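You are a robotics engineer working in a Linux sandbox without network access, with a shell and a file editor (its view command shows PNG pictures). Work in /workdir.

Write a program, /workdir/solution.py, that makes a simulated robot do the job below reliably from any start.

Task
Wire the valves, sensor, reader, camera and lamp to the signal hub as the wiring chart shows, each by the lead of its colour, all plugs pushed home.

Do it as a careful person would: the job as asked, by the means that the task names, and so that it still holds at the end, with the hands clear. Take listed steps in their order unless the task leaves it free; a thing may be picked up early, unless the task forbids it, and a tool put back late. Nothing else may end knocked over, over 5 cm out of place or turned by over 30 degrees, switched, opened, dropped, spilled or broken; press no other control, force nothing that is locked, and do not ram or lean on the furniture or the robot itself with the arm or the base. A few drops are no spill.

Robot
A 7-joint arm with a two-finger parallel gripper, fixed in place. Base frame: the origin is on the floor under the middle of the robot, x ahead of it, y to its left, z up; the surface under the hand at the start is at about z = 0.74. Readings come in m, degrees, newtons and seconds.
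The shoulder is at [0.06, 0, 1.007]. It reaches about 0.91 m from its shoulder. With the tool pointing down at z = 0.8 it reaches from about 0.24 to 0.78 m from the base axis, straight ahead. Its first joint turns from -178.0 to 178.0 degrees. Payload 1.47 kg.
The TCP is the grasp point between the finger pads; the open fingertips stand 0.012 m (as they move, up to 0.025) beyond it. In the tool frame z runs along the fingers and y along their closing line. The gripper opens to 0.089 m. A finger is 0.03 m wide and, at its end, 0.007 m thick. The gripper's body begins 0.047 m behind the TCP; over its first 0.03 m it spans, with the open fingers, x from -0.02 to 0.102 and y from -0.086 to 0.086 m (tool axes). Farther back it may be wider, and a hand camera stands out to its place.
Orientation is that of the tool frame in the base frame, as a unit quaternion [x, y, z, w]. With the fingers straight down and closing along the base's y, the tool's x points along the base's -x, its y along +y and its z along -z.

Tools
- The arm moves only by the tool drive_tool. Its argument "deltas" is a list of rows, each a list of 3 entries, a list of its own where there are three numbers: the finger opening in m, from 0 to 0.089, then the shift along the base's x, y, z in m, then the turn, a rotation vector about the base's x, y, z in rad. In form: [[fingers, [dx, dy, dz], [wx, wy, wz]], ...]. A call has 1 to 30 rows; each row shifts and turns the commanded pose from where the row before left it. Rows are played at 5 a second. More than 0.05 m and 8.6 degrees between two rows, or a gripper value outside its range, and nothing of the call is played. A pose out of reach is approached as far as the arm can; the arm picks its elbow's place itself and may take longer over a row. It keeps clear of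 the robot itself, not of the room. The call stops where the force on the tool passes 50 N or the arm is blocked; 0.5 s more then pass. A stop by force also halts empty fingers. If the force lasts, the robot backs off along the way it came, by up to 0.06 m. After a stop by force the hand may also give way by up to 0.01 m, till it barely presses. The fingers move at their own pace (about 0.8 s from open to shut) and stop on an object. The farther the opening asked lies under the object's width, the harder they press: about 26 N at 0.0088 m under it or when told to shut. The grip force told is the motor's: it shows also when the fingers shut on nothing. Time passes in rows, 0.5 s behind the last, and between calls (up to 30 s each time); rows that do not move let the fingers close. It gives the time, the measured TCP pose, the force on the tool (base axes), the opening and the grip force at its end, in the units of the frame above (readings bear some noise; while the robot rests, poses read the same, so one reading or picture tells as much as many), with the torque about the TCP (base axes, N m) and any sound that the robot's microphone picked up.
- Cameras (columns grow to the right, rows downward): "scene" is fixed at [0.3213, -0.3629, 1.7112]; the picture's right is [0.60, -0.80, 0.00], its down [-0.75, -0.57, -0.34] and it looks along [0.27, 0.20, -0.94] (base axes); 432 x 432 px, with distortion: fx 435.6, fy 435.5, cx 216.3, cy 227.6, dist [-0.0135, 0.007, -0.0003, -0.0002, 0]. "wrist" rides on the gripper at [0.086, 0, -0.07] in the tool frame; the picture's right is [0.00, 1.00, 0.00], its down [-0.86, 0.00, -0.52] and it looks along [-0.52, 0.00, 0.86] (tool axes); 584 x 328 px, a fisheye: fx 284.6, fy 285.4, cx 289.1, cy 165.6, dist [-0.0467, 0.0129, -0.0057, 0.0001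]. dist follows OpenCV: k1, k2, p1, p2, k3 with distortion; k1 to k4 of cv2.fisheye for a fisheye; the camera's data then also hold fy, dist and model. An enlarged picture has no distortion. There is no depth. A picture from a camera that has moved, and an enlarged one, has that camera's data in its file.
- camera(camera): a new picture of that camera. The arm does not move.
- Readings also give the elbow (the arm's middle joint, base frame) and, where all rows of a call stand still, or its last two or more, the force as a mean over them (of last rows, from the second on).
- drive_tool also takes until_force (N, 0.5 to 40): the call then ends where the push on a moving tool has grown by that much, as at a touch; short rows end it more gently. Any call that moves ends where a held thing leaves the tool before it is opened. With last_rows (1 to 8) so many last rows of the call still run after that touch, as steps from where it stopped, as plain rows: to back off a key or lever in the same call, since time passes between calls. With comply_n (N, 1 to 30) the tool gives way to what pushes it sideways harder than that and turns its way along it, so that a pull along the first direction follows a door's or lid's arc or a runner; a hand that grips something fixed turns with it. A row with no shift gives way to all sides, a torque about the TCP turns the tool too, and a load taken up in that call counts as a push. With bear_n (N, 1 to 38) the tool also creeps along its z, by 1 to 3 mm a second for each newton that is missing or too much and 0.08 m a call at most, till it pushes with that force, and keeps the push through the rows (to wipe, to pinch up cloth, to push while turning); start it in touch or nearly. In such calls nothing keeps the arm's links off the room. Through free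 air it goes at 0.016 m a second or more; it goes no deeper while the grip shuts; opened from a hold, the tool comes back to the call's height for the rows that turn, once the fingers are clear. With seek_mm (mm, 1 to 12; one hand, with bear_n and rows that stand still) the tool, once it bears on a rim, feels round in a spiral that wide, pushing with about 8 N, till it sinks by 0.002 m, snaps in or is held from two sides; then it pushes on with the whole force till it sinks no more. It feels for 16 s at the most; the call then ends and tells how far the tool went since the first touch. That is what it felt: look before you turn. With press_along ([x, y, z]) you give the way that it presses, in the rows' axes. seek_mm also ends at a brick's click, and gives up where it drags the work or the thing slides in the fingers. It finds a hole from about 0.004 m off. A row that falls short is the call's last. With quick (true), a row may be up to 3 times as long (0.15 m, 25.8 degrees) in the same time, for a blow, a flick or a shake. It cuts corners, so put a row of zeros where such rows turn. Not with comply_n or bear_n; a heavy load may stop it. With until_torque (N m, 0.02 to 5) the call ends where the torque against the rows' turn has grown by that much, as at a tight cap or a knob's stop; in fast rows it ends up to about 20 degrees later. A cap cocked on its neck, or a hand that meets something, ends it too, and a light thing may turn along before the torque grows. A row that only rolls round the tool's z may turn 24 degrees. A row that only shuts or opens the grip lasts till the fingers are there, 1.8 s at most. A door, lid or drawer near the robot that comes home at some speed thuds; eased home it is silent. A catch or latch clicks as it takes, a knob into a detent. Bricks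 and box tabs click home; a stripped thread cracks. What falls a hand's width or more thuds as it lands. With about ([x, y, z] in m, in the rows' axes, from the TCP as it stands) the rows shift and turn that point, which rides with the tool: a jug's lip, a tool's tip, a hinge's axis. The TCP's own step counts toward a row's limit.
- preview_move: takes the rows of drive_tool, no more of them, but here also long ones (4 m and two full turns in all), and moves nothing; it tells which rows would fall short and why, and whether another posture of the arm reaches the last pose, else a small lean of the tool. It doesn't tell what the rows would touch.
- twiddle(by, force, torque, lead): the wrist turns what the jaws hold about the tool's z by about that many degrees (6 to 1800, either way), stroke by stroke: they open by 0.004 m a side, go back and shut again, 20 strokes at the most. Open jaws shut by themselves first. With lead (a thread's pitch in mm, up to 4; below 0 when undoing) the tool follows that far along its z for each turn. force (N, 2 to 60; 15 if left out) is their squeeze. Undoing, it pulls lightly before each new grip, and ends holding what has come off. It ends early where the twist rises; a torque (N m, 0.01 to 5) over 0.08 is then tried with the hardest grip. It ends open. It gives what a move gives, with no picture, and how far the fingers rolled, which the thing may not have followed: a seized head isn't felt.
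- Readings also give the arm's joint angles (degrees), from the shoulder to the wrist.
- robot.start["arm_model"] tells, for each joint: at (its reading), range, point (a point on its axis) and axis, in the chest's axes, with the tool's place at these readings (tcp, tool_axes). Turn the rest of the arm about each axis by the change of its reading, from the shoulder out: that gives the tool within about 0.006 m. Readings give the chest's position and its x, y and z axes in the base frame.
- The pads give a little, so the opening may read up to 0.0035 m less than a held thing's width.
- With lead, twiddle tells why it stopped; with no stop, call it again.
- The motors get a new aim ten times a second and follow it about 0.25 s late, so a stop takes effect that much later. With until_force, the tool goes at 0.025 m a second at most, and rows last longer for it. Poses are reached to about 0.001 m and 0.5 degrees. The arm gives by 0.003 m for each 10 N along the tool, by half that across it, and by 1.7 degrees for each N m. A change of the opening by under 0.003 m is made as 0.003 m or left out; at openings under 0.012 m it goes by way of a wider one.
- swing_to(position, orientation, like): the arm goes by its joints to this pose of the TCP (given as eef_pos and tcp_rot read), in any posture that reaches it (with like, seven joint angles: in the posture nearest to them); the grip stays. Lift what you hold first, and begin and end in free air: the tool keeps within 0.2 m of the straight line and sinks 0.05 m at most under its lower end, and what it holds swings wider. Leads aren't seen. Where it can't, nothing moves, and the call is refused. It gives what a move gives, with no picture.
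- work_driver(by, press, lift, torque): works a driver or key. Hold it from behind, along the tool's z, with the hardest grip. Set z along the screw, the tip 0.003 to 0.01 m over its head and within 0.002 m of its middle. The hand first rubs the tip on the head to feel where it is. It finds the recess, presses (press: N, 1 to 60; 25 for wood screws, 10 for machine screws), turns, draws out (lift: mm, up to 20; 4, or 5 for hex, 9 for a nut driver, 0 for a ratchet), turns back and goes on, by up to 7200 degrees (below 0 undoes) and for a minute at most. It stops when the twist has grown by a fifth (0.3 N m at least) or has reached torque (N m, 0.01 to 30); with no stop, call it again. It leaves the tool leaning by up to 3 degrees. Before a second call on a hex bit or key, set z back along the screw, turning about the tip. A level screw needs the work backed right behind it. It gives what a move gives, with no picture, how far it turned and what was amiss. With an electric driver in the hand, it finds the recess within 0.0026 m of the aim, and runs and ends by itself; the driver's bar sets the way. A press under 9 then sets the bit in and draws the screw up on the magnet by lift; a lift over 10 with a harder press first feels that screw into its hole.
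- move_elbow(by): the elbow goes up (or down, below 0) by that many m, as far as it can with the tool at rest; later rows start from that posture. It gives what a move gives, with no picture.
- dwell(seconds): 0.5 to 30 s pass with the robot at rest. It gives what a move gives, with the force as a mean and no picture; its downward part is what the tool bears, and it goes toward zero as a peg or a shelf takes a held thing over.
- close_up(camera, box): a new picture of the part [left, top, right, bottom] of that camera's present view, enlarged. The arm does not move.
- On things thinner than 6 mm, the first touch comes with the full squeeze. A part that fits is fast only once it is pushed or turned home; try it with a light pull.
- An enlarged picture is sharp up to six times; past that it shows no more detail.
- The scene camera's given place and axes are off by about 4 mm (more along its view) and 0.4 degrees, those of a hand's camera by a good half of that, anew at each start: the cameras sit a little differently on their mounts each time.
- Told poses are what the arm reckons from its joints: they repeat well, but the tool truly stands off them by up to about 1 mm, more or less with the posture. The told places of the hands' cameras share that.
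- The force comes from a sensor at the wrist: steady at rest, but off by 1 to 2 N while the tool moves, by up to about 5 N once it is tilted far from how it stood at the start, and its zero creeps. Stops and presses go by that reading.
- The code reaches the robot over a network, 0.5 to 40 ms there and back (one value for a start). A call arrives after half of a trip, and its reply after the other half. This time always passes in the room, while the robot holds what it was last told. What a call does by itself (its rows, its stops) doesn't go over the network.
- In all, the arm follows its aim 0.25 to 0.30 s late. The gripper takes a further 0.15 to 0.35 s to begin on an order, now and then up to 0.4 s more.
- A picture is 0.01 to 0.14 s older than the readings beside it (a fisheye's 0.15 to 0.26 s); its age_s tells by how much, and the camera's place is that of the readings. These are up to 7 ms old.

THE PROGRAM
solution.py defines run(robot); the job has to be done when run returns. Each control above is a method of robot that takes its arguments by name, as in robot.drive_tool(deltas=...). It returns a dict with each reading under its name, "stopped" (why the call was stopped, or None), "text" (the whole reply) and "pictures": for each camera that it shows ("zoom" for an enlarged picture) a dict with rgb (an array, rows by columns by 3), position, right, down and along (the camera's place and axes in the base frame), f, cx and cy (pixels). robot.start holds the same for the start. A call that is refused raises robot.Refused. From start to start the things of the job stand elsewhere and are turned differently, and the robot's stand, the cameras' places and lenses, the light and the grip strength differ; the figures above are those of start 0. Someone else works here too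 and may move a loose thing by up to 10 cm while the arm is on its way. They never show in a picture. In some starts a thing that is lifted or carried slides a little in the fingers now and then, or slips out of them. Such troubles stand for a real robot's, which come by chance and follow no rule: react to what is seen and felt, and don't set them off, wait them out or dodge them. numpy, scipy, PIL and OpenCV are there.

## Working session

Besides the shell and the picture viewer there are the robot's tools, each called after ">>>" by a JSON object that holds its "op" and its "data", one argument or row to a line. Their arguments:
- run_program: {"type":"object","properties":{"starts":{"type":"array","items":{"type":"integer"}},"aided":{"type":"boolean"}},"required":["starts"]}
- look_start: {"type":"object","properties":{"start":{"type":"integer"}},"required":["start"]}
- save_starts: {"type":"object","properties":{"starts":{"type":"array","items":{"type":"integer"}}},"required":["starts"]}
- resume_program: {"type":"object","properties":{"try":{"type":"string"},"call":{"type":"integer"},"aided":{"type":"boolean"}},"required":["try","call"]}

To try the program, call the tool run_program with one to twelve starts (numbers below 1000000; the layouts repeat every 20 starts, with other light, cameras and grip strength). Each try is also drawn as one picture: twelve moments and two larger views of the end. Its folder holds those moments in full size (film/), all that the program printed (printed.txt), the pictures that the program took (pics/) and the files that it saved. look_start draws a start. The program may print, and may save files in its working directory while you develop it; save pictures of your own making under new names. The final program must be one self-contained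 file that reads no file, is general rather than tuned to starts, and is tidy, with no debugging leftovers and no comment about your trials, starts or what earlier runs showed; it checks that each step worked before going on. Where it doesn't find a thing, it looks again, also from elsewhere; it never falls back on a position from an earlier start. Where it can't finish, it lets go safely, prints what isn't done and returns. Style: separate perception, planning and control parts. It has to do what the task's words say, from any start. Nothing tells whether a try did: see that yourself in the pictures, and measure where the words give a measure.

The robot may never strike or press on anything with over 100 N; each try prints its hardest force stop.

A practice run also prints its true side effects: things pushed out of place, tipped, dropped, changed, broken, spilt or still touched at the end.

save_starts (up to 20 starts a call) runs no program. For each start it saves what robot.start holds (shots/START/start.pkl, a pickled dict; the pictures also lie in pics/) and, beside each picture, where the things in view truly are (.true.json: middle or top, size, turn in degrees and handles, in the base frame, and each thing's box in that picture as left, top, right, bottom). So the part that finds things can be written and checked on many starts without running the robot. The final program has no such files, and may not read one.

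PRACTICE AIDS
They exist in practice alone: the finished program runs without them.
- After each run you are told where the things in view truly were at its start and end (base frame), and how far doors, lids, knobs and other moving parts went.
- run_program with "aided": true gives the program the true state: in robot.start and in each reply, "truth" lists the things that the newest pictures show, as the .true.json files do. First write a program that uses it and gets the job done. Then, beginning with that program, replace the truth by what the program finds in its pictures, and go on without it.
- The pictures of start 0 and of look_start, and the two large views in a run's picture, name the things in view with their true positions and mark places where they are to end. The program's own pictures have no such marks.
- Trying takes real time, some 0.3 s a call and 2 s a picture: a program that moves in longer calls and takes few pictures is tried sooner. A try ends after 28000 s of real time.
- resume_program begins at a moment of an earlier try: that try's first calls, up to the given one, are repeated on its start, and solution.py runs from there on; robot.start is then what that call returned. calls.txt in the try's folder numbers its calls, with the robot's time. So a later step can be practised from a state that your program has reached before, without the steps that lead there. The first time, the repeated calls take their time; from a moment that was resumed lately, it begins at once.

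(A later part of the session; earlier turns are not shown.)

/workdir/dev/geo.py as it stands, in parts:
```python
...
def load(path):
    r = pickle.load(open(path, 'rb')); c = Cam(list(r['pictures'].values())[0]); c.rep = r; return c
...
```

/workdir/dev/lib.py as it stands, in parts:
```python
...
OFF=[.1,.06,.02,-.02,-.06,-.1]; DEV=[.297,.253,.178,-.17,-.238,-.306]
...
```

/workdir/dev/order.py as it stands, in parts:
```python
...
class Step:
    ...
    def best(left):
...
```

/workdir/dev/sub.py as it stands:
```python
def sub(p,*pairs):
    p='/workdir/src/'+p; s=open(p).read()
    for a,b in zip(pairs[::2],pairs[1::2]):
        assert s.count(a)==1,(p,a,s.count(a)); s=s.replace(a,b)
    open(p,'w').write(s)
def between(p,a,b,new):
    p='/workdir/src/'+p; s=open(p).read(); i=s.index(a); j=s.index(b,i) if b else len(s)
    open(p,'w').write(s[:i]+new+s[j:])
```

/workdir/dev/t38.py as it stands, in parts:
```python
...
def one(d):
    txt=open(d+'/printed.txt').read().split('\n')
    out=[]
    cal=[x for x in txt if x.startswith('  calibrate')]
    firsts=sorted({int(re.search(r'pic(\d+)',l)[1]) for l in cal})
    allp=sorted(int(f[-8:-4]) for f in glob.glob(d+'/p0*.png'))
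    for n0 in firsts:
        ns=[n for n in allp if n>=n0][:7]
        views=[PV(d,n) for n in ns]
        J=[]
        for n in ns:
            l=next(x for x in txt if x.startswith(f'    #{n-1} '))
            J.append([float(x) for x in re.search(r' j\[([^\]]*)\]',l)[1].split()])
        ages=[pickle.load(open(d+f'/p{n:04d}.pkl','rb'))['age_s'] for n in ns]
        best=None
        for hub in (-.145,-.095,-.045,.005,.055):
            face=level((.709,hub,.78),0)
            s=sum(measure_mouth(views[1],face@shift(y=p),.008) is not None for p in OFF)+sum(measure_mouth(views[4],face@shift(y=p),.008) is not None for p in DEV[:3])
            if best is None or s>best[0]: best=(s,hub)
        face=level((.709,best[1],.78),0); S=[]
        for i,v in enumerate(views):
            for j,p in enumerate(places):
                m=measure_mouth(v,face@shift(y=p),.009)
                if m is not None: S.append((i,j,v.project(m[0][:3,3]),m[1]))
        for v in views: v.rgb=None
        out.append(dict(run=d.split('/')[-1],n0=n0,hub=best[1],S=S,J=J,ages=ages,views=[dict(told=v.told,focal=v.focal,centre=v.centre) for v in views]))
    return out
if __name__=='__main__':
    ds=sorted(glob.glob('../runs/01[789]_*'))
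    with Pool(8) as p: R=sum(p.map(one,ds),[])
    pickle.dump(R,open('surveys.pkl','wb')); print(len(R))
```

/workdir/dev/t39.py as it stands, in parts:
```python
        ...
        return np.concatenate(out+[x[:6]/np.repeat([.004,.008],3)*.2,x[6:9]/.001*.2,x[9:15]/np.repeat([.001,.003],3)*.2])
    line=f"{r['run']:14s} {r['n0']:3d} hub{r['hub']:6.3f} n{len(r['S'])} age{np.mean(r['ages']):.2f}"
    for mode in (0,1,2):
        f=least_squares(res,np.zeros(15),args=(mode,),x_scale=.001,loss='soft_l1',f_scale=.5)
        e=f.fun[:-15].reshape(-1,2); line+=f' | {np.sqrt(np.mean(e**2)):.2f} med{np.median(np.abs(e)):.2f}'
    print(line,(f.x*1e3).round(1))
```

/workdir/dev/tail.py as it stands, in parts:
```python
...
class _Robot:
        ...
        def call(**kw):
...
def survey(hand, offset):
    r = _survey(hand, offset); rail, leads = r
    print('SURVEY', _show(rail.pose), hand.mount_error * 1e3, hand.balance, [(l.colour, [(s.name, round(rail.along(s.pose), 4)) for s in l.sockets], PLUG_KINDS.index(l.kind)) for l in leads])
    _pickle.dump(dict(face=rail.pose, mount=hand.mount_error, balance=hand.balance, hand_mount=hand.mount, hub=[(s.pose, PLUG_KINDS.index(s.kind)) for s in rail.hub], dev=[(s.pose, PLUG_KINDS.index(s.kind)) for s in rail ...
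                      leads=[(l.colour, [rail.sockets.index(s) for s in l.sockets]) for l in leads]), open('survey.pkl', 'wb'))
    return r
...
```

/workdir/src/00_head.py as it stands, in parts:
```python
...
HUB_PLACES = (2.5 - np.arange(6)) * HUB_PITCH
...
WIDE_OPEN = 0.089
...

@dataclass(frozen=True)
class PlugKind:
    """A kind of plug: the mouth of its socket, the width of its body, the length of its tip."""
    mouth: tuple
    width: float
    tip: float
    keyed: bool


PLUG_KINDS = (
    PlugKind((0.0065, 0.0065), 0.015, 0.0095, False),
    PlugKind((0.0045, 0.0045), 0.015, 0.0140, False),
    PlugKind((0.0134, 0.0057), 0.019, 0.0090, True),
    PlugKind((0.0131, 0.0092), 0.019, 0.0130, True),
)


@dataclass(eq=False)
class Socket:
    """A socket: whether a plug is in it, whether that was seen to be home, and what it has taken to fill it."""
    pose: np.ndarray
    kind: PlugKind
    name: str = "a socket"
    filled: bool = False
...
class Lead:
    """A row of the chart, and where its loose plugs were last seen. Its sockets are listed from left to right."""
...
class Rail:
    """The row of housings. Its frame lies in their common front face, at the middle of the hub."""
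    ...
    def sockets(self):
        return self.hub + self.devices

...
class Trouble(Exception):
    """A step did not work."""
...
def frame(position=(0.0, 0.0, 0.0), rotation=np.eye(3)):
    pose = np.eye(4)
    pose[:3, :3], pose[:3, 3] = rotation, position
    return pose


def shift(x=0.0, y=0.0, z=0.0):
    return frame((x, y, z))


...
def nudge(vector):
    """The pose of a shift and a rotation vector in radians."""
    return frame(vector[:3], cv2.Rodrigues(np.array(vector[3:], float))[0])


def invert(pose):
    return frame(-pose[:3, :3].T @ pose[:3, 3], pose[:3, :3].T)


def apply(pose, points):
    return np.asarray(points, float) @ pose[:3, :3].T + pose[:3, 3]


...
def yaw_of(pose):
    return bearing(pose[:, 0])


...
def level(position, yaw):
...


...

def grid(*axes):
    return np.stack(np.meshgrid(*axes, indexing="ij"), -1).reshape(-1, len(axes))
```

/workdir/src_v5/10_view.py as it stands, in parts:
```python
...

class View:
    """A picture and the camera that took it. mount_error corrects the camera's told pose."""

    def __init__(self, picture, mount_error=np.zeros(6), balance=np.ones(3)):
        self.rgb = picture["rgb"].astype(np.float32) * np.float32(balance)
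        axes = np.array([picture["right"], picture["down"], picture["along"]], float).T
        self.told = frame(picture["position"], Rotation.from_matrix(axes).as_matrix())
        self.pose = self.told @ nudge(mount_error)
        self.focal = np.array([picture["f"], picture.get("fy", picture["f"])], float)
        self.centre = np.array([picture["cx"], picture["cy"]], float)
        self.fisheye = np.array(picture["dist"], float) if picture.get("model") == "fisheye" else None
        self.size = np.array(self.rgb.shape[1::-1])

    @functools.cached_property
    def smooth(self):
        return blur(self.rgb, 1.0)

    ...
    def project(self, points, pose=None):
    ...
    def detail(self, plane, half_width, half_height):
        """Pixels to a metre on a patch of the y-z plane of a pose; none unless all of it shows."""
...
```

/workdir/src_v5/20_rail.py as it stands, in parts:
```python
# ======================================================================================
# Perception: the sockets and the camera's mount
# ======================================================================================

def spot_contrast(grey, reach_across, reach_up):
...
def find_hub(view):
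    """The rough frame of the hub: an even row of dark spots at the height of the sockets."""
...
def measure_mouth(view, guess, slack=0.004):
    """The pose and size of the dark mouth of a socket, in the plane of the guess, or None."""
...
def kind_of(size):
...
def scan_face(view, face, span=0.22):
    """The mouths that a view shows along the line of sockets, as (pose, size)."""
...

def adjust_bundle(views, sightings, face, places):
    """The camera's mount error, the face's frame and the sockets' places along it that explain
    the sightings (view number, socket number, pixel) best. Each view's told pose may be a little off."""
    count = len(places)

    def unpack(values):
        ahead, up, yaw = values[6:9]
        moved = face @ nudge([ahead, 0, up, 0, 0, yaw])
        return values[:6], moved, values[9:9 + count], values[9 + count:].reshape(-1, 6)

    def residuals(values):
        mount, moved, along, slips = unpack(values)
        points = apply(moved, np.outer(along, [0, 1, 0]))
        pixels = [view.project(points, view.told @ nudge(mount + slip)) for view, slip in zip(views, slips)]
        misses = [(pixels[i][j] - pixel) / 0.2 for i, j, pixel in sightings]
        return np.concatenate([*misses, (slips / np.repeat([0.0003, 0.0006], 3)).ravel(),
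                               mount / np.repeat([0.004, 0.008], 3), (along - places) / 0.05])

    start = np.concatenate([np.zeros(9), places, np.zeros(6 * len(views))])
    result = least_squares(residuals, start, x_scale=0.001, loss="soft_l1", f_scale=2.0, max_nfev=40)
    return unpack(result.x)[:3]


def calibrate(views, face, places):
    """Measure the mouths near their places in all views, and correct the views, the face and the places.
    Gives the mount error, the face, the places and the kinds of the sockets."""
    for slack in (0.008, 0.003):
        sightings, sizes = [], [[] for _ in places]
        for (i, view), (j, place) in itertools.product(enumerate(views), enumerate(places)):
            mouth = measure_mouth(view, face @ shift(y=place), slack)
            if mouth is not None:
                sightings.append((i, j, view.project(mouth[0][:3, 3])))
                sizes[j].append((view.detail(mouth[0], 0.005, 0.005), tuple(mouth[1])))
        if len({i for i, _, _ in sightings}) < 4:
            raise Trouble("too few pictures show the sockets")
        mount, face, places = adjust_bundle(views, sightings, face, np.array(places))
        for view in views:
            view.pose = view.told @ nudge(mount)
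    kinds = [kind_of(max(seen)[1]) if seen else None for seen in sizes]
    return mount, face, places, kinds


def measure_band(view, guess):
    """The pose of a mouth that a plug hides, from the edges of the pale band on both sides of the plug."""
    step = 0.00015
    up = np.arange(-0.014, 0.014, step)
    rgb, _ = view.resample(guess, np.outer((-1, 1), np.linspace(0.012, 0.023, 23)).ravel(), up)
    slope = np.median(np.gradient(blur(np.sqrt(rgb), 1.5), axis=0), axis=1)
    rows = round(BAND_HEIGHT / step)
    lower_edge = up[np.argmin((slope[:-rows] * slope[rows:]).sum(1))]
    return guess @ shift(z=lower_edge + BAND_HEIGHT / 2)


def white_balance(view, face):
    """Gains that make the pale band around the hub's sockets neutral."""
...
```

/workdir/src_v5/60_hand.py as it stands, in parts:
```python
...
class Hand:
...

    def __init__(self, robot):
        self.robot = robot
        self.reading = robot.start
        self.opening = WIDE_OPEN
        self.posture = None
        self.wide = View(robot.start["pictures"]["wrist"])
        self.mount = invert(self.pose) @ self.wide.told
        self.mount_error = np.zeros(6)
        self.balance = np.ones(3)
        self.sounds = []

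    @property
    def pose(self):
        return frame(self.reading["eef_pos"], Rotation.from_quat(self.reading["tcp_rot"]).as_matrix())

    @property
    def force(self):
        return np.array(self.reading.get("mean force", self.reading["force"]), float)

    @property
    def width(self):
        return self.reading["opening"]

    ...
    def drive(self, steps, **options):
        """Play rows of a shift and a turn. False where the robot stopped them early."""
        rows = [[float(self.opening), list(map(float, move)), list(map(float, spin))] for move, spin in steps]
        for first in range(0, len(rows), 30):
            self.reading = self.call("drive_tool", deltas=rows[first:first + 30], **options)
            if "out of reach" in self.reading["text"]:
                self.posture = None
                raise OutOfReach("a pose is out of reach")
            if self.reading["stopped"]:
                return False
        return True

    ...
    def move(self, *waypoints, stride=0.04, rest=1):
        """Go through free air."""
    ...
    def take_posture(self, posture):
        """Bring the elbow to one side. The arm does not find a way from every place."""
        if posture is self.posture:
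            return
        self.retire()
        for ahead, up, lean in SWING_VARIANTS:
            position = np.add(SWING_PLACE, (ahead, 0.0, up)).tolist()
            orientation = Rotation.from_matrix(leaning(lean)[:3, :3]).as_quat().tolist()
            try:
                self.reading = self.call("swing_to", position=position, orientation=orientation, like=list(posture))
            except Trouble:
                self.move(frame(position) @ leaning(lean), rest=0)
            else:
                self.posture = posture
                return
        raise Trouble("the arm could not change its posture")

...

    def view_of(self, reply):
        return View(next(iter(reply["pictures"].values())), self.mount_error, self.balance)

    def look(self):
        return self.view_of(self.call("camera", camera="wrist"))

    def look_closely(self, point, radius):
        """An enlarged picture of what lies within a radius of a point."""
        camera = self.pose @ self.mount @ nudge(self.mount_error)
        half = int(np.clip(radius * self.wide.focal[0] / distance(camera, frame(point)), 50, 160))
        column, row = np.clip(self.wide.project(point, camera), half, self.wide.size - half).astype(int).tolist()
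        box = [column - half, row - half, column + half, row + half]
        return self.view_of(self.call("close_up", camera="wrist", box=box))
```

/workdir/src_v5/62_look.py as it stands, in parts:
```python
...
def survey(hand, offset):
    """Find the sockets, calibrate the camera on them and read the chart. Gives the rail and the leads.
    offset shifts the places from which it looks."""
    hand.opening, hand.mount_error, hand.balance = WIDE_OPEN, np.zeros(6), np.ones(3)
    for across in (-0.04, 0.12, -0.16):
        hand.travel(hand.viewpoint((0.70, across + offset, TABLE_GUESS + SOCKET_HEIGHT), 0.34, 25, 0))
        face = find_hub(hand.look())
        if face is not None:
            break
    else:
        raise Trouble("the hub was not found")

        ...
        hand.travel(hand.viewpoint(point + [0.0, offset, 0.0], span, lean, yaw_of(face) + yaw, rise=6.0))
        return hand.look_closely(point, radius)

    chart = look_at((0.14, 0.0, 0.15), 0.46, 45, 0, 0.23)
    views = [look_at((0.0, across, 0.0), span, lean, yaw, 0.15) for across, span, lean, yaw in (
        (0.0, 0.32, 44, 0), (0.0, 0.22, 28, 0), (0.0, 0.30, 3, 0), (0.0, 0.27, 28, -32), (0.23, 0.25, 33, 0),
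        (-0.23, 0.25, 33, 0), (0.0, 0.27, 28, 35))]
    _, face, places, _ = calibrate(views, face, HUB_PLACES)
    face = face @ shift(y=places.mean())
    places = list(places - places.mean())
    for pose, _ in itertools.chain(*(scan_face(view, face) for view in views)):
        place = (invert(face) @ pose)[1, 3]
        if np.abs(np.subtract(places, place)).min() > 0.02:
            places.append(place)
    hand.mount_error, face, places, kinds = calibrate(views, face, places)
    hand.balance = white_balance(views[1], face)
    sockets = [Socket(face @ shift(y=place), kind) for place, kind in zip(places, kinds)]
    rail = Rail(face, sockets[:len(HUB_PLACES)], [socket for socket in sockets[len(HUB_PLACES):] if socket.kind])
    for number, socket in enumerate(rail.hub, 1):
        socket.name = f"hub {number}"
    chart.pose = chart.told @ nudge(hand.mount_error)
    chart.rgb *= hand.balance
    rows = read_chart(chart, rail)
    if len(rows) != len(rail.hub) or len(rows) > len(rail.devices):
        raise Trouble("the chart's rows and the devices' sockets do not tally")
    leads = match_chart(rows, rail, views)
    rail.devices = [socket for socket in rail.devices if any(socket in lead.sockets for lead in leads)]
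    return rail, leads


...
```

```bash
cd /workdir/dev && python -c "
import pickle
s=pickle.load(open('../shots/0/start.pkl','rb')); print(s.keys()); print(s['arm_model']); print(s['joint angles'], s['chest position'], s['chest axes'])
s=pickle.load(open('../shots/7/start.pkl','rb')); print(s['arm_model']); print(s['joint angles'], s['chest position'], s['chest axes'])
"; ls ../runs/019_start119 | head -20; sed -n 1,5p ../runs/019_start119/calls.txt | cut -c1-400
```

```text
dict_keys(['stopped', 'text', 'time_s', 'eef_pos', 'tcp_rot', 'force', 'moment', 'opening', 'grip_force', 'joint angles', 'elbow', 'chest position', 'chest axes', 'pictures', 'arm_model'])
{'at': [81.56, -40.3, -66.29, 118.76, -36.75, 81.99, -152.68], 'range': [[-175.0, 175.0], [-116.0, 118.0], [-175.0, 175.0], [-3.0, 181.0], [-175.0, 175.0], [-95.0, 178.0], [-175.0, 175.0]], 'point': [[0.06, 0.0, 0.0], [0.06, 0.0, 0.0], [0.0322, -0.1874, 0.2235], [0.0821, -0.1786, 0.2371], [0.4122, -0.0595, 0.251], [0.4122, -0.0595, 0.251], [0.4797, -0.0245, 0.1541]], 'axis': [[0.0, 0.0, 1.0], [-0.9892, 0.1467, 0.0], [-0.0949, -0.6397, 0.7627], [-0.2954, 0.7498, 0.5921], [0.879, 0.4561, -0.139], [-0.4606, 0.8876, -0.0005], [0.0006, -0.0003, -1.0]], 'slides': [False, False, False, False, False, False, False], 'tcp': [0.4798, -0.0246, 0.0043], 'tool_axes': [[-1.0, -0.0019, -0.0006], [-0.0019, 1.0, -0.0003], [0.0006, -0.0003, -1.0]]}
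[81.6, -40.3, -66.3, 118.8, -36.8, 82.0, -152.7] [-0.0001, 0.0001, 1.007] [[1.0, 0.0004, 0.0], [-0.0004, 1.0, 0.0], [0.0, 0.0, 1.0]]
{'at': [77.18, -45.94, -54.6, 119.18, -35.87, 91.42, -148.25], 'range': [[-175.0, 175.0], [-116.0, 118.0], [-175.0, 175.0], [-3.0, 181.0], [-175.0, 175.0], [-95.0, 178.0], [-175.0, 175.0]], 'point': [[0.06, 0.0, 0.0], [0.06, 0.0, 0.0], [0.0133, -0.2053, 0.2038], [0.0597, -0.1942, 0.2256], [0.3734, -0.0532, 0.2967], [0.3734, -0.0532, 0.2967], [0.4379, -0.0132, 0.1997]], 'axis': [[0.0, 0.0, 1.0], [-0.9751, 0.2218, 0.0], [-0.1594, -0.7007, 0.6954], [-0.4391, 0.6813, 0.5858], [0.8497, 0.5267, 0.0243], [-0.5269, 0.85, 0.0], [-0.0004, -0.0002, -1.0]], 'slides': [False, False, False, False, False, False, False], 'tcp': [0.4379, -0.0132, 0.0499], 'tool_axes': [[-1.0, -0.0007, 0.0004], [-0.0007, 1.0, -0.0002], [-0.0004, -0.0002, -1.0]]}
[77.2, -45.9, -54.6, 119.2, -35.9, 91.4, -148.2] [0.0002, 0.0, 1.0071] [[1.0, 0.0004, 0.0], [-0.0004, 1.0, 0.0], [0.0, 0.0, 1.0]]
calls.txt
film
film.png
p0004.pkl
p0004.png
p0006.pkl
p0006.png
p0008.pkl
p0008.png
p0010.pkl
p0010.png
p0012.pkl
p0012.png
p0016.pkl
p0016.png
p0018.pkl
p0018.png
p0020.pkl
p0020.png
p0024.pkl
1 1.6 s drive_tool
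2 7.6 s swing_to
3 9.3 s drive_tool
4 9.3 s camera
5 11.9 s drive_tool
```

```bash
cd /workdir/dev && cat > t40.py <<'EOF'
from lib import *
R=pickle.load(open('surveys.pkl','rb')); places=OFF+DEV
M=pickle.load(open('../shots/0/start.pkl','rb'))['arm_model']
def twists(q):
    T=np.eye(4); out=[]
    for a,p,ax,qq in zip(M['at'],M['point'],M['axis'],q):
        p=np.array(p)+[0,0,1.007]; ax=np.array(ax)/np.linalg.norm(ax)
        out.append((apply(T,p),T[:3,:3]@ax))
        T=T@frame(p)@nudge(np.r_[0,0,0,ax*np.radians(qq-a)])@frame(-p)
    return out
def jac(q):
    return np.array([np.r_[np.cross(p,ax),ax] for p,ax in twists(q)]).T
def proj(v,pose,p):
    l=(p-pose[:3,3])@pose[:3,:3]; return l[:2]/l[2]*v['focal']+v['centre']
if __name__=='__main__':
  for r in R:
    face=level((.709,r['hub'],.78),0); pts=apply(face,np.outer(places,[0,1,0]))
    Js=[jac(q) for q in r['J']]
    def res(x,mode):
        out=[]
        poses=[]
        for i,v in enumerate(r['views']):
            pose=v['told']@nudge(x[:6])
            if mode>=1: pose=nudge(Js[i]@x[6:13])@pose
            if mode>=2: pose=nudge(np.r_[x[13:16],0,0,0])@pose
            poses.append(pose)
        for i,j,px,_ in r['S']:
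            out.append(proj(r['views'][i],poses[i],pts[j])-px)
        return np.concatenate(out+[x[:6]/np.repeat([.004,.008],3)*.2,x[6:13]/.003*.2,x[13:16]/.001*.2])
    line=f"{r['run']:14s} {r['n0']:3d} hub{r['hub']:6.3f} n{len(r['S'])}"
    for mode in (0,1,2):
        f=least_squares(res,np.zeros(16),args=(mode,),x_scale=.001,loss='soft_l1',f_scale=.5)
        e=f.fun[:-16].reshape(-1,2); line+=f' | {np.sqrt(np.mean(e**2)):.2f} med{np.median(np.abs(e)):.2f}'
    print(line,(f.x*1e3).round(1))
EOF
python t40.py
```

```text
017_start24      8 hub-0.145 n38 | 1.38 med0.65 | 0.24 med0.14 | 0.17 med0.10 [-3.1  1.   5.5 -5.4  4.5  1.1  2.  -0.6 -0.5 -0.6 -4.7 -0.1  1.9 -0.1 -1.  -1.1]
017_start27      8 hub-0.145 n38 | 0.93 med0.40 | 0.30 med0.12 | 0.16 med0.07 [-0.5 -0.1 -0.3 -1.9  1.7  5.  -1.  -0.4  1.1  0.1  0.1 -2.6 -1.1 -1.4  1.7  0.1]
017_start30      8 hub-0.095 n38 | 0.43 med0.28 | 0.21 med0.14 | 0.16 med0.11 [-0.3 -1.5  0.7 -3.9  0.5  1.7 -1.5 -0.8  0.3 -0.4 -0.1 -1.1  0.2 -0.5 -0.   0.8]
017_start31      8 hub 0.005 n38 | 0.65 med0.51 | 0.27 med0.14 | 0.13 med0.08 [-0.  -1.4 -4.5 -0.8  9.9 -8.5  0.4  0.1 -0.7  0.2 -0.3 -0.9 12.9 -1.4  1.   0.4]
017_start32      8 hub-0.095 n39 | 0.79 med0.37 | 0.29 med0.15 | 0.22 med0.10 [ 1.2  3.   4.   0.5 -2.1  0.4 -0.7 -0.1 -1.1  0.6 -1.   1.9 -1.8  0.6  1.6 -0.2]
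017_start35      8 hub-0.145 n38 | 0.84 med0.47 | 0.21 med0.13 | 0.13 med0.06 [-1.1  2.2  1.5  4.7  1.8 -2.5  1.8  0.6 -0.5  1.4 -2.8  1.   0.4 -1.   0.5  0.1]
017_start36      8 hub-0.145 n37 | 0.52 med0.33 | 0.24 med0.11 | 0.17 med0.07 [-1.5  0.3 -0.1  3.8 -0.1  4.5  3.5  2.4  0.1 -0.1 -1.4  0.9  3.9  0.5 -1.7 -0. ]
017_start37      8 hub-0.095 n36 | 0.73 med0.41 | 0.45 med0.14 | 0.34 med0.11 [-4.8 -0.6 -3.4  0.2  3.9  4.9 -3.7 -0.5 -0.5  0.3 -1.1 -1.1 -3.  -1.4  2.2  0.3]
017_start38      8 hub-0.145 n38 | 0.88 med0.58 | 0.25 med0.10 | 0.21 med0.10 [ 1.8  0.6  0.7 -1.8 -3.8  2.5 -4.   1.2  0.3  1.1  0.5 -0.1  0.5  0.9  0.5  0.9]
017_start40      8 hub-0.095 n38 | 0.34 med0.22 | 0.15 med0.08 | 0.09 med0.06 [-2.7 -0.6  1.  -2.   5.7  4.1  0.4 -1.3 -0.6 -0.1 -1.8 -1.2  0.5 -0.5  1.1 -0. ]
017_start42      8 hub 0.055 n39 | 0.78 med0.39 | 0.18 med0.09 | 0.13 med0.07 [-1.2  4.2 -0.9  0.8  2.7  1.4  0.5  0.1  1.1 -0.7 -0.1 -0.2  0.7 -0.1 -1.4  0.6]
017_start59      8 hub 0.005 n38 | 0.56 med0.26 | 0.22 med0.12 | 0.15 med0.08 [ 0.4  1.4  0.1  1.7 -0.8 -1.3  0.7  0.1 -0.4  0.1 -1.5  0.4  2.  -1.   0.9  0.1]
018_start20      8 hub-0.095 n38 | 0.74 med0.34 | 0.30 med0.10 | 0.17 med0.10 [ 0.4  0.   1.5  0.1  1.2  3.1  1.1 -2.  -1.4  0.5 -1.1 -1.5 -1.2 -1.6  1.3 -0.3]
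018_start21      8 hub-0.095 n37 | 0.55 med0.36 | 0.17 med0.09 | 0.10 med0.07 [-0.2  0.8  1.7  3.1 -4.5  0.9  2.5  0.7  0.5  0.7 -1.2 -0.1  0.3 -0.3 -1.3  0.4]
018_start22      8 hub 0.055 n39 | 0.51 med0.35 | 0.21 med0.14 | 0.19 med0.13 [-0.8  3.   0.4 -1.4  3.2 -2.5  0.8  0.2 -1.2 -0.9 -1.3 -1.2  2.5 -0.8 -0.2 -0. ]
018_start23      8 hub-0.045 n39 | 0.90 med0.37 | 0.11 med0.07 | 0.09 med0.06 [ 3.   1.7 -2.7 -1.6  0.3  1.8  1.9  2.   0.1  0.6 -1.3 -0.7 -1.4 -0.  -0.6  0.3]
018_start25      8 hub-0.045 n38 | 2.58 med1.03 | 0.19 med0.12 | 0.13 med0.08 [ 1.  -1.  -4.7 -1.9 -5.7  6.4 -2.2  2.  -0.5 -3.4  0.7  4.4  0.  -0.8  1.2 -0.2]
018_start26      8 hub-0.045 n38 | 0.89 med0.38 | 0.45 med0.16 | 0.17 med0.09 [ 3.  -0.3 -3.6  2.6  1.8 -4.  -0.4 -2.2  1.2  1.3  1.2 -1.8  3.5 -2.6 -0.5  0.4]
018_start28      8 hub-0.045 n37 | 0.84 med0.46 | 0.36 med0.13 | 0.33 med0.12 [-3.6 -1.   1.2  0.5  2.4 -7.6  2.8 -2.2 -0.   1.7 -1.7  1.8  6.9  0.6 -0.9  0.3]
018_start29      8 hub-0.095 n38 | 0.63 med0.32 | 0.22 med0.12 | 0.12 med0.09 [-1.   2.1 -5.4 -3.3  1.1  0.4 -0.8 -0.2 -0.3 -0.3 -1.1 -0.7 -0.5 -0.9 -0.8  0.6]
018_start33      8 hub 0.005 n38 | 0.70 med0.28 | 0.50 med0.17 | 0.45 med0.15 [-0.9  2.   4.8  3.8 -1.9  2.3  3.  -0.6 -0.8  0.8 -1.2 -0.  -1.7 -0.8 -1.1 -0.3]
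018_start34      8 hub-0.045 n38 | 0.62 med0.36 | 0.33 med0.16 | 0.21 med0.13 [-1.   2.5  1.3  0.7 -4.1 -0.9  2.7 -0.7 -0.9  0.9 -1.6 -0.6  1.3 -1.6 -0.1 -0.7]
018_start39      8 hub 0.005 n39 | 0.90 med0.70 | 0.34 med0.18 | 0.21 med0.15 [-0.7  2.8  3.3 -1.1  2.3 -1.8  1.5 -2.1 -1.2 -1.3 -2.9 -2.6  0.9 -1.6 -0.5 -1.2]
018_start52      8 hub-0.095 n38 | 0.61 med0.39 | 0.21 med0.11 | 0.12 med0.07 [-1.   2.1  1.5 -1.1 -8.   7.8 -1.   0.7  0.7  0.6  0.7  0.7 -6.  -0.8  0.8  0.9]
019_start102     8 hub 0.055 n38 | 2.16 med1.25 | 0.46 med0.13 | 0.34 med0.17 [-1.1  0.6  0.9 -4.6 -3.2  3.6  3.   0.3 -2.3  1.5  1.2 -2.  -3.3 -2.6  1.  -0.9]
019_start102    31 hub 0.055 n40 | 2.11 med0.88 | 0.27 med0.12 | 0.12 med0.09 [ 0.6 -0.6  1.1 -1.5 -2.  -1.1  1.7 -0.3 -2.   1.4  2.8 -3.1 -0.  -2.  -0.6  0.6]
019_start105     8 hub-0.045 n38 | 0.47 med0.27 | 0.31 med0.15 | 0.23 med0.16 [-1.8  2.7 -2.5  2.1  3.6  3.8  3.4  0.6  0.1  0.9 -1.   1.2 -1.8 -0.3 -2.3 -0.4]
019_start107     8 hub-0.145 n39 | 0.60 med0.34 | 0.33 med0.10 | 0.18 med0.08 [ 1.6 -0.   1.5 -2.9 -2.5  8.8 -0.8 -1.3  0.3 -0.  -0.2 -0.3 -7.  -0.9  2.4  0.2]
019_start108     8 hub-0.045 n39 | 0.35 med0.24 | 0.14 med0.08 | 0.13 med0.07 [ 1.   1.4 -5.1 -4.  -2.9 -1.8 -0.4  0.7 -1.  -0.1 -1.3 -0.  -0.4 -0.   0.5 -0.3]
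019_start111     8 hub 0.005 n38 | 1.48 med0.35 | 0.25 med0.12 | 0.13 med0.09 [-0.2  2.7 -2.5  2.4  5.9 -1.3  0.4 -1.2 -0.2  1.4  0.7  2.6  5.7 -1.4 -0.9 -0.3]
019_start112     8 hub-0.095 n38 | 0.43 med0.23 | 0.24 med0.10 | 0.22 med0.10 [ 0.5 -1.3  2.2  1.9  3.7 -1.6 -1.3  0.2 -0.2  0.2  0.   0.2  6.6 -0.5  0.9  0.6]
019_start113     8 hub 0.005 n36 | 0.38 med0.31 | 0.28 med0.16 | 0.16 med0.09 [-2.9 -2.9  1.9 -3.3  0.3  6.4 -1.1 -1.9  0.4 -0.3  0.6 -1.7 -2.1 -1.4  0.4  0.8]
019_start115     8 hub-0.145 n38 | 0.83 med0.39 | 0.58 med0.17 | 0.34 med0.14 [-2.4 -0.1  2.7 -9.9  3.5 -2.1  1.  -2.3  0.3 -0.4 -1.1 -2.1  3.  -2.8  1.4 -0.2]
019_start116     8 hub-0.145 n38 | 0.62 med0.38 | 0.23 med0.12 | 0.15 med0.09 [ 1.8 -0.3  3.  -0.5 -0.  -0.3  1.7  0.4 -0.2  0.8 -1.5  0.5  1.3 -1.2  0.5  0. ]
019_start119     8 hub 0.005 n39 | 2.63 med1.06 | 0.30 med0.13 | 0.24 med0.15 [ 0.8 -0.2 -2.6 -4.4 -4.9  9.9  3.2 -3.2 -1.5  2.5 -0.3 -6.1 -3.9 -0.8  0.1 -1.2]
019_start119    30 hub 0.005 n40 | 2.68 med1.57 | 0.43 med0.14 | 0.26 med0.12 [ 1.4  0.1 -0.5  1.  -1.7  6.7  1.4 -5.  -1.7  2.4 -0.  -8.3 -2.1 -2.4  0.2  0. ]
019_start119    52 hub 0.005 n38 | 2.50 med1.86 | 0.30 med0.11 | 0.16 med0.08 [ 0.5  1.2 -1.4  2.4  0.2  3.9  0.4 -3.7 -1.7  2.4  0.7 -7.4  0.1 -1.7  1.3 -0.6]
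019_start119    74 hub 0.005 n34 | 2.38 med1.80 | 0.44 med0.16 | 0.30 med0.14 [ 2.4 -1.8  0.5  3.7  1.6 -1.1  0.4 -5.5 -1.1  2.4  2.7 -8.6  3.2 -2.6 -1.5  2.4]
```

```bash
cd /workdir && cp -r src src_v6 && cat dev/sub.py && cd dev && python - <<'EOF'
from sub import *
sub('10_view.py','''class View:
    """A picture and the camera that took it. mount_error corrects the camera's told pose."""

    def __init__(self, picture, mount_error=np.zeros(6), balance=np.ones(3)):
        self.rgb = picture["rgb"].astype(np.float32) * np.float32(balance)
        axes = np.array([picture["right"], picture["down"], picture["along"]], float).T
        self.told = frame(picture["position"], Rotation.from_matrix(axes).as_matrix())
        self.pose = self.told @ nudge(mount_error)
''','''@dataclass
class Calibration:
    """The errors of the joints' readings and of the camera's mount, as nudges, and gains for the camera's colours."""
    joints: tuple = (0.0,) * 7
    mount: tuple = (0.0,) * 6
    balance: tuple = (1.0,) * 3

    def tool(self, told, twists):
        return nudge(twists @ self.joints) @ told

    def camera(self, told, twists):
        return self.tool(told, twists) @ nudge(self.mount)


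class View:
    """A picture and the camera that took it. twists are those of the arm's joints at that moment."""

    def __init__(self, picture, twists, calibration):
        self.rgb = picture["rgb"].astype(np.float32) * np.float32(calibration.balance)
        axes = np.array([picture["right"], picture["down"], picture["along"]], float).T
        self.told, self.twists = frame(picture["position"], Rotation.from_matrix(axes).as_matrix()), twists
        self.pose = calibration.camera(self.told, twists)
''')
sub('00_head.py','''def grid(*axes):''','''def joint_twists(model, chest, angles):
    """How the hand is nudged, in the base frame, by a radian of each joint: the columns of a matrix."""
    link, twists = chest, []
    for point, axis, change in zip(model["point"], np.array(model["axis"]), np.radians(np.subtract(angles, model["at"]))):
        direction = link[:3, :3] @ axis
        twists.append([*np.cross(apply(link, point), direction), *direction])
        link = link @ nudge([*point, *axis * change]) @ frame(np.negative(point))
    return np.array(twists).T


def grid(*axes):''')
between('20_rail.py','def adjust_bundle(','def measure_band(','''def adjust_bundle(views, sightings, face, places):
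    """The calibration, the face's frame and the sockets' places along it that explain the sightings
    (view number, socket number, pixel) best. The joints' play lets each view be a little off besides."""
    spreads = np.concatenate([[JOINT_ERROR] * 7, np.repeat(MOUNT_ERROR, 3), [0.05] * 4,
                              [0.05] * (len(places) - len(HUB_PLACES)), [JOINT_PLAY] * 7 * len(views)])

    def unpack(values):
        joints, mount, (x, y, z, yaw), moves, play = np.split(values * spreads, np.cumsum(
            [7, 6, 4, len(places) - len(HUB_PLACES)]))
        along = places + np.append(np.zeros(len(HUB_PLACES)), moves)
        return Calibration(joints, mount), face @ nudge([x, y, z, 0, 0, yaw]), along, play.reshape(-1, 7)

    def residuals(values):
        calibration, moved, along, play = unpack(values)
        points = apply(moved, np.outer(along, [0, 1, 0]))
        pixels = [view.project(points, calibration.camera(nudge(view.twists @ slack) @ view.told, view.twists))
                  for view, slack in zip(views, play)]
        return np.concatenate([*((pixels[i][j] - pixel) / 0.15 for i, j, pixel in sightings), values])

    result = least_squares(residuals, np.zeros(len(spreads)), loss="soft_l1", f_scale=2.0, max_nfev=40)
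    return unpack(result.x)[:3]


def calibrate(views, face, places):
    """Measure the mouths near their places in all views, and correct the views, the face and the places.
    Gives the calibration, the face, the places and the kinds of the sockets."""
    for slack in (0.009, 0.004):
        sightings, sizes = [], [[] for _ in places]
        for (i, view), (j, place) in itertools.product(enumerate(views), enumerate(places)):
            mouth = measure_mouth(view, face @ shift(y=place), slack)
            if mouth is not None:
                sightings.append((i, j, view.project(mouth[0][:3, 3])))
                sizes[j].append((view.detail(mouth[0], 0.005, 0.005), tuple(mouth[1])))
        if len({i for i, _, _ in sightings}) < 4:
            raise Trouble("too few pictures show the sockets")
        calibration, face, places = adjust_bundle(views, sightings, face, np.array(places))
        for view in views:
            view.pose = calibration.camera(view.told, view.twists)
    kinds = [kind_of(max(seen)[1]) if seen else None for seen in sizes]
    return calibration, face, places, kinds


''')
sub('20_rail.py','''# Perception: the sockets and the camera's mount
# ======================================================================================
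''','''# Perception: the sockets and the calibration
# ======================================================================================

JOINT_ERROR = 0.002
JOINT_PLAY = 0.0002
MOUNT_ERROR = (0.003, 0.005)

''')
EOF
sed -n 1,14p ../src/20_rail.py
```

```text
def sub(p,*pairs):
    p='/workdir/src/'+p; s=open(p).read()
    for a,b in zip(pairs[::2],pairs[1::2]):
        assert s.count(a)==1,(p,a,s.count(a)); s=s.replace(a,b)
    open(p,'w').write(s)
def between(p,a,b,new):
    p='/workdir/src/'+p; s=open(p).read(); i=s.index(a); j=s.index(b,i) if b else len(s)
    open(p,'w').write(s[:i]+new+s[j:])
# ======================================================================================
# Perception: the sockets and the calibration
# ======================================================================================

JOINT_ERROR = 0.002
JOINT_PLAY = 0.0002
MOUNT_ERROR = (0.003, 0.005)


def spot_contrast(grey, reach_across, reach_up):
    """How much darker each pixel is than the darkest place on a ring around it (a logarithm)."""
    grey = np.log(grey + 8.0)
    ring = [np.roll(grey, (round(j * reach_up), round(i * reach_across)), (0, 1))
            for i, j in itertools.product((-1, -0.5, 0, 0.5, 1), repeat=2) if max(abs(i), abs(j)) == 1]
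```

```bash
cd /workdir/dev && python - <<'EOF'
from sub import *
between('60_hand.py','    def __init__(self, robot):','    @property\n    def force','''    def __init__(self, robot):
        self.robot = robot
        self.calibration = Calibration()
        self.opening = WIDE_OPEN
        self.posture = None
        self.sounds = []
        self.read(robot.start)
        self.wide = self.view_of(robot.start["pictures"]["wrist"])
        self.mount = invert(self.told) @ self.wide.told

    def read(self, reading):
        """Take in the readings after a move."""
        chest = frame(reading["chest position"], np.transpose(reading["chest axes"]))
        self.reading = reading
        self.told = frame(reading["eef_pos"], Rotation.from_quat(reading["tcp_rot"]).as_matrix())
        self.twists = joint_twists(self.robot.start["arm_model"], chest, reading["joint angles"])

    @property
    def pose(self):
        return self.calibration.tool(self.told, self.twists)

''')
sub('60_hand.py','self.reading = self.call("drive_tool", deltas=rows[first:first + 30], **options)','self.read(self.call("drive_tool", deltas=rows[first:first + 30], **options))',
'self.reading = self.call("swing_to", position=position, orientation=orientation, like=list(posture))','self.read(self.call("swing_to", position=position, orientation=orientation, like=list(posture)))',
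'''    def view_of(self, reply):
        return View(next(iter(reply["pictures"].values())), self.mount_error, self.balance)

    def look(self):
        return self.view_of(self.call("camera", camera="wrist"))
''','''    def view_of(self, picture):
        return View(picture, self.twists, self.calibration)

    def look(self):
        return self.view_of(self.call("camera", camera="wrist")["pictures"]["wrist"])
''',
'camera = self.pose @ self.mount @ nudge(self.mount_error)','camera = self.calibration.camera(self.told @ self.mount, self.twists)',
'return self.view_of(self.call("close_up", camera="wrist", box=box))','return self.view_of(self.call("close_up", camera="wrist", box=box)["pictures"]["zoom"])')
sub('62_look.py','hand.opening, hand.mount_error, hand.balance = WIDE_OPEN, np.zeros(6), np.ones(3)','hand.opening, hand.calibration = WIDE_OPEN, Calibration()',
'''    face = face @ shift(y=places.mean())
    places = list(places - places.mean())
''','''    places = list(places)
''',
'''    hand.mount_error, face, places, kinds = calibrate(views, face, places)
    hand.balance = white_balance(views[1], face)
''','''    calibration, face, places, kinds = calibrate(views, face, places)
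    calibration.balance = white_balance(views[1], face)
    hand.calibration = calibration
''',
'''    chart.pose = chart.told @ nudge(hand.mount_error)
    chart.rgb *= hand.balance
''','''    chart.pose = calibration.camera(chart.told, chart.twists)
    chart.rgb *= calibration.balance
''')
s=open('lib.py').read()
i=s.index('def PV(')
s=s[:i]+'''import re,functools
_M=pickle.load(open('/workdir/shots/0/start.pkl','rb'))['arm_model']
@functools.cache
def joints_of(d):
    J={}; last=None
    for l in open(d+'/printed.txt'):
        if l.startswith('    #'):
            m=re.search(r' j\\[([^\\]]*)\\]',l)
            if m: last=[float(x) for x in m[1].split()]
            J[int(l.split()[0][1:])]=last
    return J
def TW(d,n): return joint_twists(_M,shift(z=1.007),joints_of(d)[n])
def PV(d,n,c=None):
    p=pickle.load(open(f'{d}/p{n:04d}.pkl','rb')); p['rgb']=cv2.imread(f'{d}/p{n:04d}.png')[...,::-1]; return View(p,TW(d,n),c or Calibration())
def load_survey(d):
    s=pickle.load(open(d+'/survey.pkl','rb')); rail=Rail(s['face'],[Socket(p,PLUG_KINDS[k],f'hub {i+1}') for i,(p,k) in enumerate(s['hub'])],[Socket(p,PLUG_KINDS[k]) for p,k in s['dev']])
    leads={c:Lead(c,[rail.sockets[i] for i in ii]) for c,ii in s['leads']}
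    c=Calibration(s.get('joints',np.zeros(7)),s['mount'],s['balance'])
    return rail,leads,(lambda n: PV(d,n,c)),s
'''
open('lib.py','w').write(s)
s=open('tail.py').read()
s=s.replace("hand.mount_error * 1e3, hand.balance,","'J', np.round(hand.calibration.joints * 1e3, 1), 'M', np.round(hand.calibration.mount * 1e3, 1), hand.calibration.balance,")
s=s.replace("mount=hand.mount_error, balance=hand.balance,","joints=hand.calibration.joints, mount=hand.calibration.mount, balance=hand.calibration.balance,")
open('tail.py','w').write(s)
EOF
cat > t41.py <<'EOF'
# rerun the survey's perception on recorded pictures
from lib import *
from multiprocessing import Pool
R=pickle.load(open('surveys.pkl','rb'))
def one(r):
    d='../runs/'+r['run']; allp=sorted(int(f[-8:-4]) for f in glob.glob(d+'/p0*.png')); k=allp.index(r['n0'])
    t=time.process_time()
    face=find_hub(PV(d,allp[k-2])); chart=PV(d,allp[k-1]); views=[PV(d,n) for n in allp[k:k+7]]
    _,face,places,_=calibrate(views,face,HUB_PLACES); places=list(places)
    for pose,_ in itertools.chain(*(scan_face(v,face) for v in views)):
        place=(invert(face)@pose)[1,3]
        if np.abs(np.subtract(places,place)).min()>.02: places.append(place)
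    c,face,places,kinds=calibrate(views,face,places)
    c.balance=white_balance(views[1],face)
    print(f"{r['run']:13s}{r['n0']:3d} dx{face[0,3]*1e3-709:5.1f} dy{(face[1,3]-r['hub'])*1e3:5.1f} dz{face[2,3]*1e3-780:5.1f} yaw{yaw_of(face):5.2f} J",(c.joints*1e3).round(1),'M',(c.mount*1e3).round(1),' '.join(f'{p*1e3:.1f}:{PLUG_KINDS.index(k) if k else None}' for p,k in sorted(zip(places[6:],kinds[6:]),key=lambda x:-x[0])),f'{time.process_time()-t:.1f}s',flush=True)
    return (r['run'],r['n0']),(c.joints,c.mount,c.balance,face,r['hub'])
if __name__=='__main__':
    with Pool(2) as p: out=dict(p.map(one,R))
    pickle.dump(out,open('cals.pkl','wb'))
EOF
OMP_NUM_THREADS=1 python t41.py | sort
```

```text
017_start24    8 dx -0.6 dy  1.0 dz  0.7 yaw-0.01 J [ 0.  -0.5  0.2 -0.  -3.2  1.  -0.1] M [-1.8  1.4  5.3 -2.6  1.6  0. ] 323.2:1 296.6:0 252.7:0 177.8:1 -170.1:2 -238.0:3 -306.0:0 14.6s
017_start27    8 dx  0.7 dy -0.3 dz -0.4 yaw 0.02 J [ 0.  -0.1  1.3  1.5  0.1 -1.1  0.2] M [-0.1  0.8 -0.6  0.9  2.3  3.2] 323.5:1 296.8:0 252.8:0 177.9:1 -170.0:2 -238.1:3 -306.2:0 10.5s
017_start30    8 dx  0.4 dy  1.2 dz -0.5 yaw 0.09 J [ 0.  -0.4  0.4  0.   0.1 -0.5  0.1] M [ 0.7 -0.4  0.4 -1.7 -2.5  1. ] 324.0:1 297.2:0 253.2:0 178.0:1 -169.9:2 -237.8:3 -305.7:0 9.0s
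017_start31    8 dx  2.5 dy -2.8 dz -0.3 yaw-0.01 J [ 0.   0.1 -0.3  0.5  0.1 -0.4  0. ] M [ 0.4 -0.4 -1.6  0.4  0.3  0.4] 323.0:1 296.7:0 252.3:0 178.4:1 -169.6:2 -237.7:3 -305.3:0 12.3s
017_start32    8 dx -0.5 dy -0.5 dz -0.2 yaw 0.15 J [ 0.  -0.3 -1.3  0.  -0.8  1.5  0.1] M [ 0.7  1.8  4.  -0.9  2.2 -1.5] 296.5:0 252.7:0 177.8:1 -170.1:2 -237.9:3 -305.8:0 10.7s
017_start35    8 dx  1.1 dy -0.8 dz -0.6 yaw-0.03 J [ 0.   0.2 -0.2  1.  -1.7  0.6 -0.4] M [-0.6  1.4  1.8  4.9  2.2 -2.8] 323.2:1 296.9:0 253.0:0 177.9:1 -170.0:2 -237.9:3 -305.8:0 9.9s
017_start36    8 dx -0.8 dy  0.1 dz -0.0 yaw-0.05 J [-0.   1.9  0.2 -0.4 -0.5  0.7  1.2] M [-0.2  0.3  0.1  5.5 -2.9  4.4] 323.2:1 296.8:0 252.8:0 177.9:1 -170.0:2 -237.9:3 -305.8:0 10.7s
017_start37    8 dx  1.4 dy  1.0 dz -0.8 yaw 0.12 J [ 0.  -0.5  0.1  0.3 -0.3 -0.6 -0.1] M [-3.  -1.  -3.5  0.1 -0.8  2.1] 323.1:1 296.7:0 252.8:0 177.9:1 -170.0:2 -238.0:3 -305.8:0 12.5s
017_start38    8 dx -0.5 dy  2.7 dz -0.5 yaw 0.17 J [0.  1.7 0.7 1.6 0.9 0.7 0.6] M [ 1.5  1.5  0.4 -1.2 -1.7  2.6] 323.6:1 297.0:0 253.0:0 178.0:1 -169.8:2 -237.7:3 -305.6:0 11.4s
017_start40    8 dx  0.1 dy -0.7 dz -0.3 yaw-0.01 J [ 0.  -1.  -0.4  0.1 -1.3 -0.6 -0. ] M [-2.1 -0.5  0.9 -1.   5.   4. ] 296.8:0 252.9:0 177.9:1 -170.0:2 -237.9:3 -305.8:0 8.3s
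017_start42    8 dx -0.6 dy  1.2 dz -0.7 yaw-0.00 J [ 0.   0.6  1.3 -0.3 -0.1  0.9 -0.2] M [-0.8  4.  -1.3 -0.4  1.9  1.6] 323.7:1 297.1:0 253.1:0 178.0:1 -169.9:2 -237.9:3 -305.7:0 12.4s
017_start59    8 dx  1.3 dy -0.6 dz -0.5 yaw-0.03 J [ 0.  -0.5 -0.1  0.2 -0.8  0.   0.3] M [ 1.   0.5  0.4  0.1 -1.3 -0.6] 324.2:1 297.3:0 253.3:0 178.1:1 -170.1:2 -238.0:3 -306.0:0 8.0s
018_start20    8 dx  1.0 dy -1.0 dz -0.2 yaw 0.00 J [ 0.1 -1.7 -1.1  0.6 -0.3 -0.8  0. ] M [ 0.8 -0.2  1.4  1.2  2.   1. ] 323.1:1 296.6:0 252.7:0 177.8:1 -170.0:2 -238.0:3 -305.8:0 9.4s
018_start21    8 dx  0.0 dy -0.2 dz -0.3 yaw-0.16 J [-0.   0.7  0.5  0.7 -1.  -0.   0.5] M [-0.1  1.1  1.7  3.9 -4.4  0.6] 324.0:1 297.2:0 253.1:0 178.1:1 -170.0:2 -237.8:3 -305.6:0 12.1s
018_start22    8 dx -0.1 dy -0.4 dz -0.5 yaw-0.07 J [-0.   0.4 -0.9 -0.1 -1.3  0.1  0. ] M [-0.5  2.6  0.2 -1.9  0.9 -0.4] 323.5:1 296.8:0 252.8:0 177.9:1 -169.9:2 -237.8:3 -305.5:0 9.8s
018_start23    8 dx -0.0 dy -0.1 dz -0.5 yaw-0.05 J [ 0.   2.   0.1  0.4 -0.8 -0.8 -0.3] M [ 3.4  1.6 -2.6 -0.7  1.   0.1] 296.9:0 252.9:0 177.9:1 -170.0:2 -238.0:3 -305.8:0 10.1s
018_start25    8 dx  1.2 dy  1.4 dz -0.3 yaw 0.25 J [-0.1  1.3 -0.3 -3.3  1.8  4.1  0.9] M [ 1.4 -1.3 -4.4 -0.9 -3.   3.8] 296.5:0 252.6:0 177.8:1 -170.1:2 -238.2:3 -306.3:0 10.1s
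018_start26    8 dx  2.5 dy  0.9 dz -0.6 yaw 0.06 J [-0.  -2.   1.   1.3  1.  -1.7 -0. ] M [ 2.9 -0.6 -3.7  2.2  2.5 -1. ] 323.8:1 296.9:0 252.9:0 177.9:1 -170.0:2 -238.1:3 -306.2:0 12.7s
018_start28    8 dx -1.1 dy -0.8 dz -0.2 yaw-0.02 J [-0.1 -2.1 -0.1  1.7 -1.4  2.2  0. ] M [-2.4 -1.6  1.  -1.6 -2.7 -3.6] 322.6:1 296.4:0 252.6:0 177.8:1 -170.1:2 -237.8:3 -305.9:0 10.9s
018_start29    8 dx  0.7 dy  1.9 dz -0.7 yaw 0.07 J [-0.   0.   0.   0.2 -0.6 -0.2 -0.1] M [-0.9  2.9 -5.4 -0.7  2.3 -0.7] 323.8:1 297.0:0 253.0:0 178.0:1 -170.0:2 -237.8:3 -305.8:0 11.2s
018_start33    8 dx  0.3 dy -0.2 dz -0.3 yaw-0.13 J [ 0.1 -0.5 -0.2  1.4 -0.3  1.  -0. ] M [-0.8  0.8  4.8  0.6 -0.7 -0.5] 323.1:1 296.8:0 252.8:0 177.9:1 -169.9:2 -237.6:3 -305.4:0 14.0s
018_start34    8 dx  0.8 dy -0.5 dz -0.0 yaw-0.06 J [ 0.  -0.4 -0.6  1.2 -0.7  0.2  0.1] M [-1.1  2.   1.2  1.6 -1.1 -0.9] 322.7:1 296.2:0 252.4:0 177.6:1 -170.0:2 -238.0:3 -306.1:0 10.1s
018_start39    8 dx -2.1 dy  1.3 dz -1.1 yaw-0.04 J [-0.  -0.4 -0.1 -0.7 -0.4  0.5 -0.1] M [ 0.4  0.5  1.  -0.4  0.4 -0.8] 295.8:0 251.7:0 176.5:1 -170.0:2 -238.1:3 -306.0:0 15.1s
018_start52    8 dx  1.4 dy  0.1 dz -1.3 yaw 0.17 J [-0.  -0.2  0.5  0.5  0.8  0.   0.3] M [-1.7  1.4  2.  -1.5 -2.7  1.1] 296.8:0 252.9:0 178.0:1 -170.1:2 -238.2:3 -306.4:0 12.0s
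019_start102   8 dx  2.1 dy -1.5 dz -0.3 yaw-0.07 J [ 0.   0.7 -1.9  1.4  2.3 -1.4 -0.1] M [-0.2 -0.4  0.9 -4.3 -1.7 -0.6] 322.9:1 296.3:0 252.5:0 177.7:1 -170.0:2 -237.9:3 -305.8:0 10.4s
019_start102  31 dx  0.4 dy -0.7 dz -0.8 yaw-0.08 J [ 0.   0.6 -1.   0.8  0.6 -0.5 -0. ] M [-0.3  0.2 -0.1 -0.3 -0.3 -0.1] 296.2:0 252.3:0 177.0:1 -170.2:2 -238.6:3 -306.5:0 14.1s
019_start105   8 dx  0.4 dy  0.6 dz  0.3 yaw-0.05 J [-0.   0.2  0.2  0.6 -0.3  0.9 -0.2] M [-1.2  2.  -2.4  0.7  3.1  0.5] 323.7:1 296.9:0 252.9:0 177.9:1 -170.0:2 -238.0:3 -306.0:0 13.2s
019_start107   8 dx  0.7 dy -1.0 dz -0.2 yaw 0.00 J [ 0.  -0.9  0.5  0.8  0.1  0.5 -0.3] M [ 1.4  1.1  1.3 -0.3  1.8  2.9] 323.6:1 297.0:0 253.0:0 178.0:1 -169.9:2 -238.0:3 -305.9:0 9.6s
019_start108   8 dx -0.3 dy  0.0 dz -0.2 yaw 0.05 J [-0.   0.8 -0.7  0.1 -0.9  0.4 -0. ] M [ 0.7  1.3 -5.  -3.2 -1.9 -2.4] 323.6:1 296.4:0 252.6:0 177.8:1 -170.1:2 -237.9:3 -306.2:0 9.1s
019_start111   8 dx  1.5 dy  1.0 dz -0.2 yaw 0.05 J [ 0.  -1.2 -0.1  1.1  1.1  2.3  0.5] M [ 0.9  1.8 -2.4  1.2  2.   2.3] 323.4:1 297.2:0 253.1:0 178.1:1 -170.1:2 -238.2:3 -306.3:0 11.4s
019_start112   8 dx  0.6 dy  0.7 dz -0.6 yaw 0.05 J [ 0.   0.2 -0.1  0.4  0.3  0.3  1.2] M [ 1.6 -1.   2.3  3.   0.3  2.9] 296.8:0 252.9:0 177.9:1 -170.1:2 -238.1:3 -306.3:0 13.1s
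019_start113   8 dx  1.3 dy  1.0 dz -0.8 yaw 0.01 J [ 0.  -1.5  0.2 -0.3  0.7 -1.5  0.4] M [-2.1 -2.8  1.7 -2.6  0.8  4.5] 323.9:1 297.2:0 253.2:0 178.0:1 -169.9:2 -237.9:3 -305.9:0 11.9s
019_start115   8 dx  1.9 dy -1.1 dz -0.2 yaw-0.07 J [-0.  -1.5  0.2  0.  -0.6 -1.1  0.1] M [-0.8  1.9  2.5 -1.5 -0.  -0.4] 323.7:1 297.1:0 253.1:0 178.0:1 -169.9:2 -237.8:3 -305.8:0 12.8s
019_start116   8 dx  0.8 dy -0.4 dz -0.4 yaw-0.03 J [-0.   0.3 -0.1  0.9 -0.8  0.8  0.2] M [ 2.6  0.1  3.   2.5  0.2 -0.4] 322.8:1 296.6:0 252.7:0 177.8:1 -170.0:2 -237.9:3 -305.9:0 13.3s
019_start119   8 dx -1.7 dy -0.8 dz -0.4 yaw 0.03 J [-0.   0.4 -0.5  1.1  0.3 -0.7  0.1] M [-0.  -0.2 -1.1  0.  -0.1  0.3] 319.8:1 293.5:0 249.7:0 176.3:1 -167.9:2 -239.3:3 -306.6:0 15.8s
019_start119  30 dx -2.2 dy -0.4 dz -0.0 yaw 0.39 J [-0.   0.5 -0.5  1.   0.2 -0.8  0.1] M [ 0.1 -0.1 -1.1  0.  -0.1  0.3] 292.9:0 249.5:0 176.1:1 -167.9:2 -239.7:3 -307.4:0 14.4s
019_start119  52 dx -2.3 dy -1.6 dz -0.9 yaw 0.24 J [ 0.   0.6 -0.9  2.4  0.5 -1.7  0.1] M [-0.  -0.2 -2.5  0.4 -0.2  0.8] 294.0:0 251.3:0 177.0:1 -170.4:2 -238.1:3 -305.9:0 17.0s
019_start119  74 dx  0.8 dy -0.5 dz -0.3 yaw 0.00 J [ 0.  -3.4 -0.9  2.7  1.4 -6.   0.8] M [ 1.2 -0.9 -1.7 -1.9 -0.3  2.7] 296.7:0 252.7:0 177.8:1 -170.1:2 -237.9:3 -305.9:0 14.7s
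```

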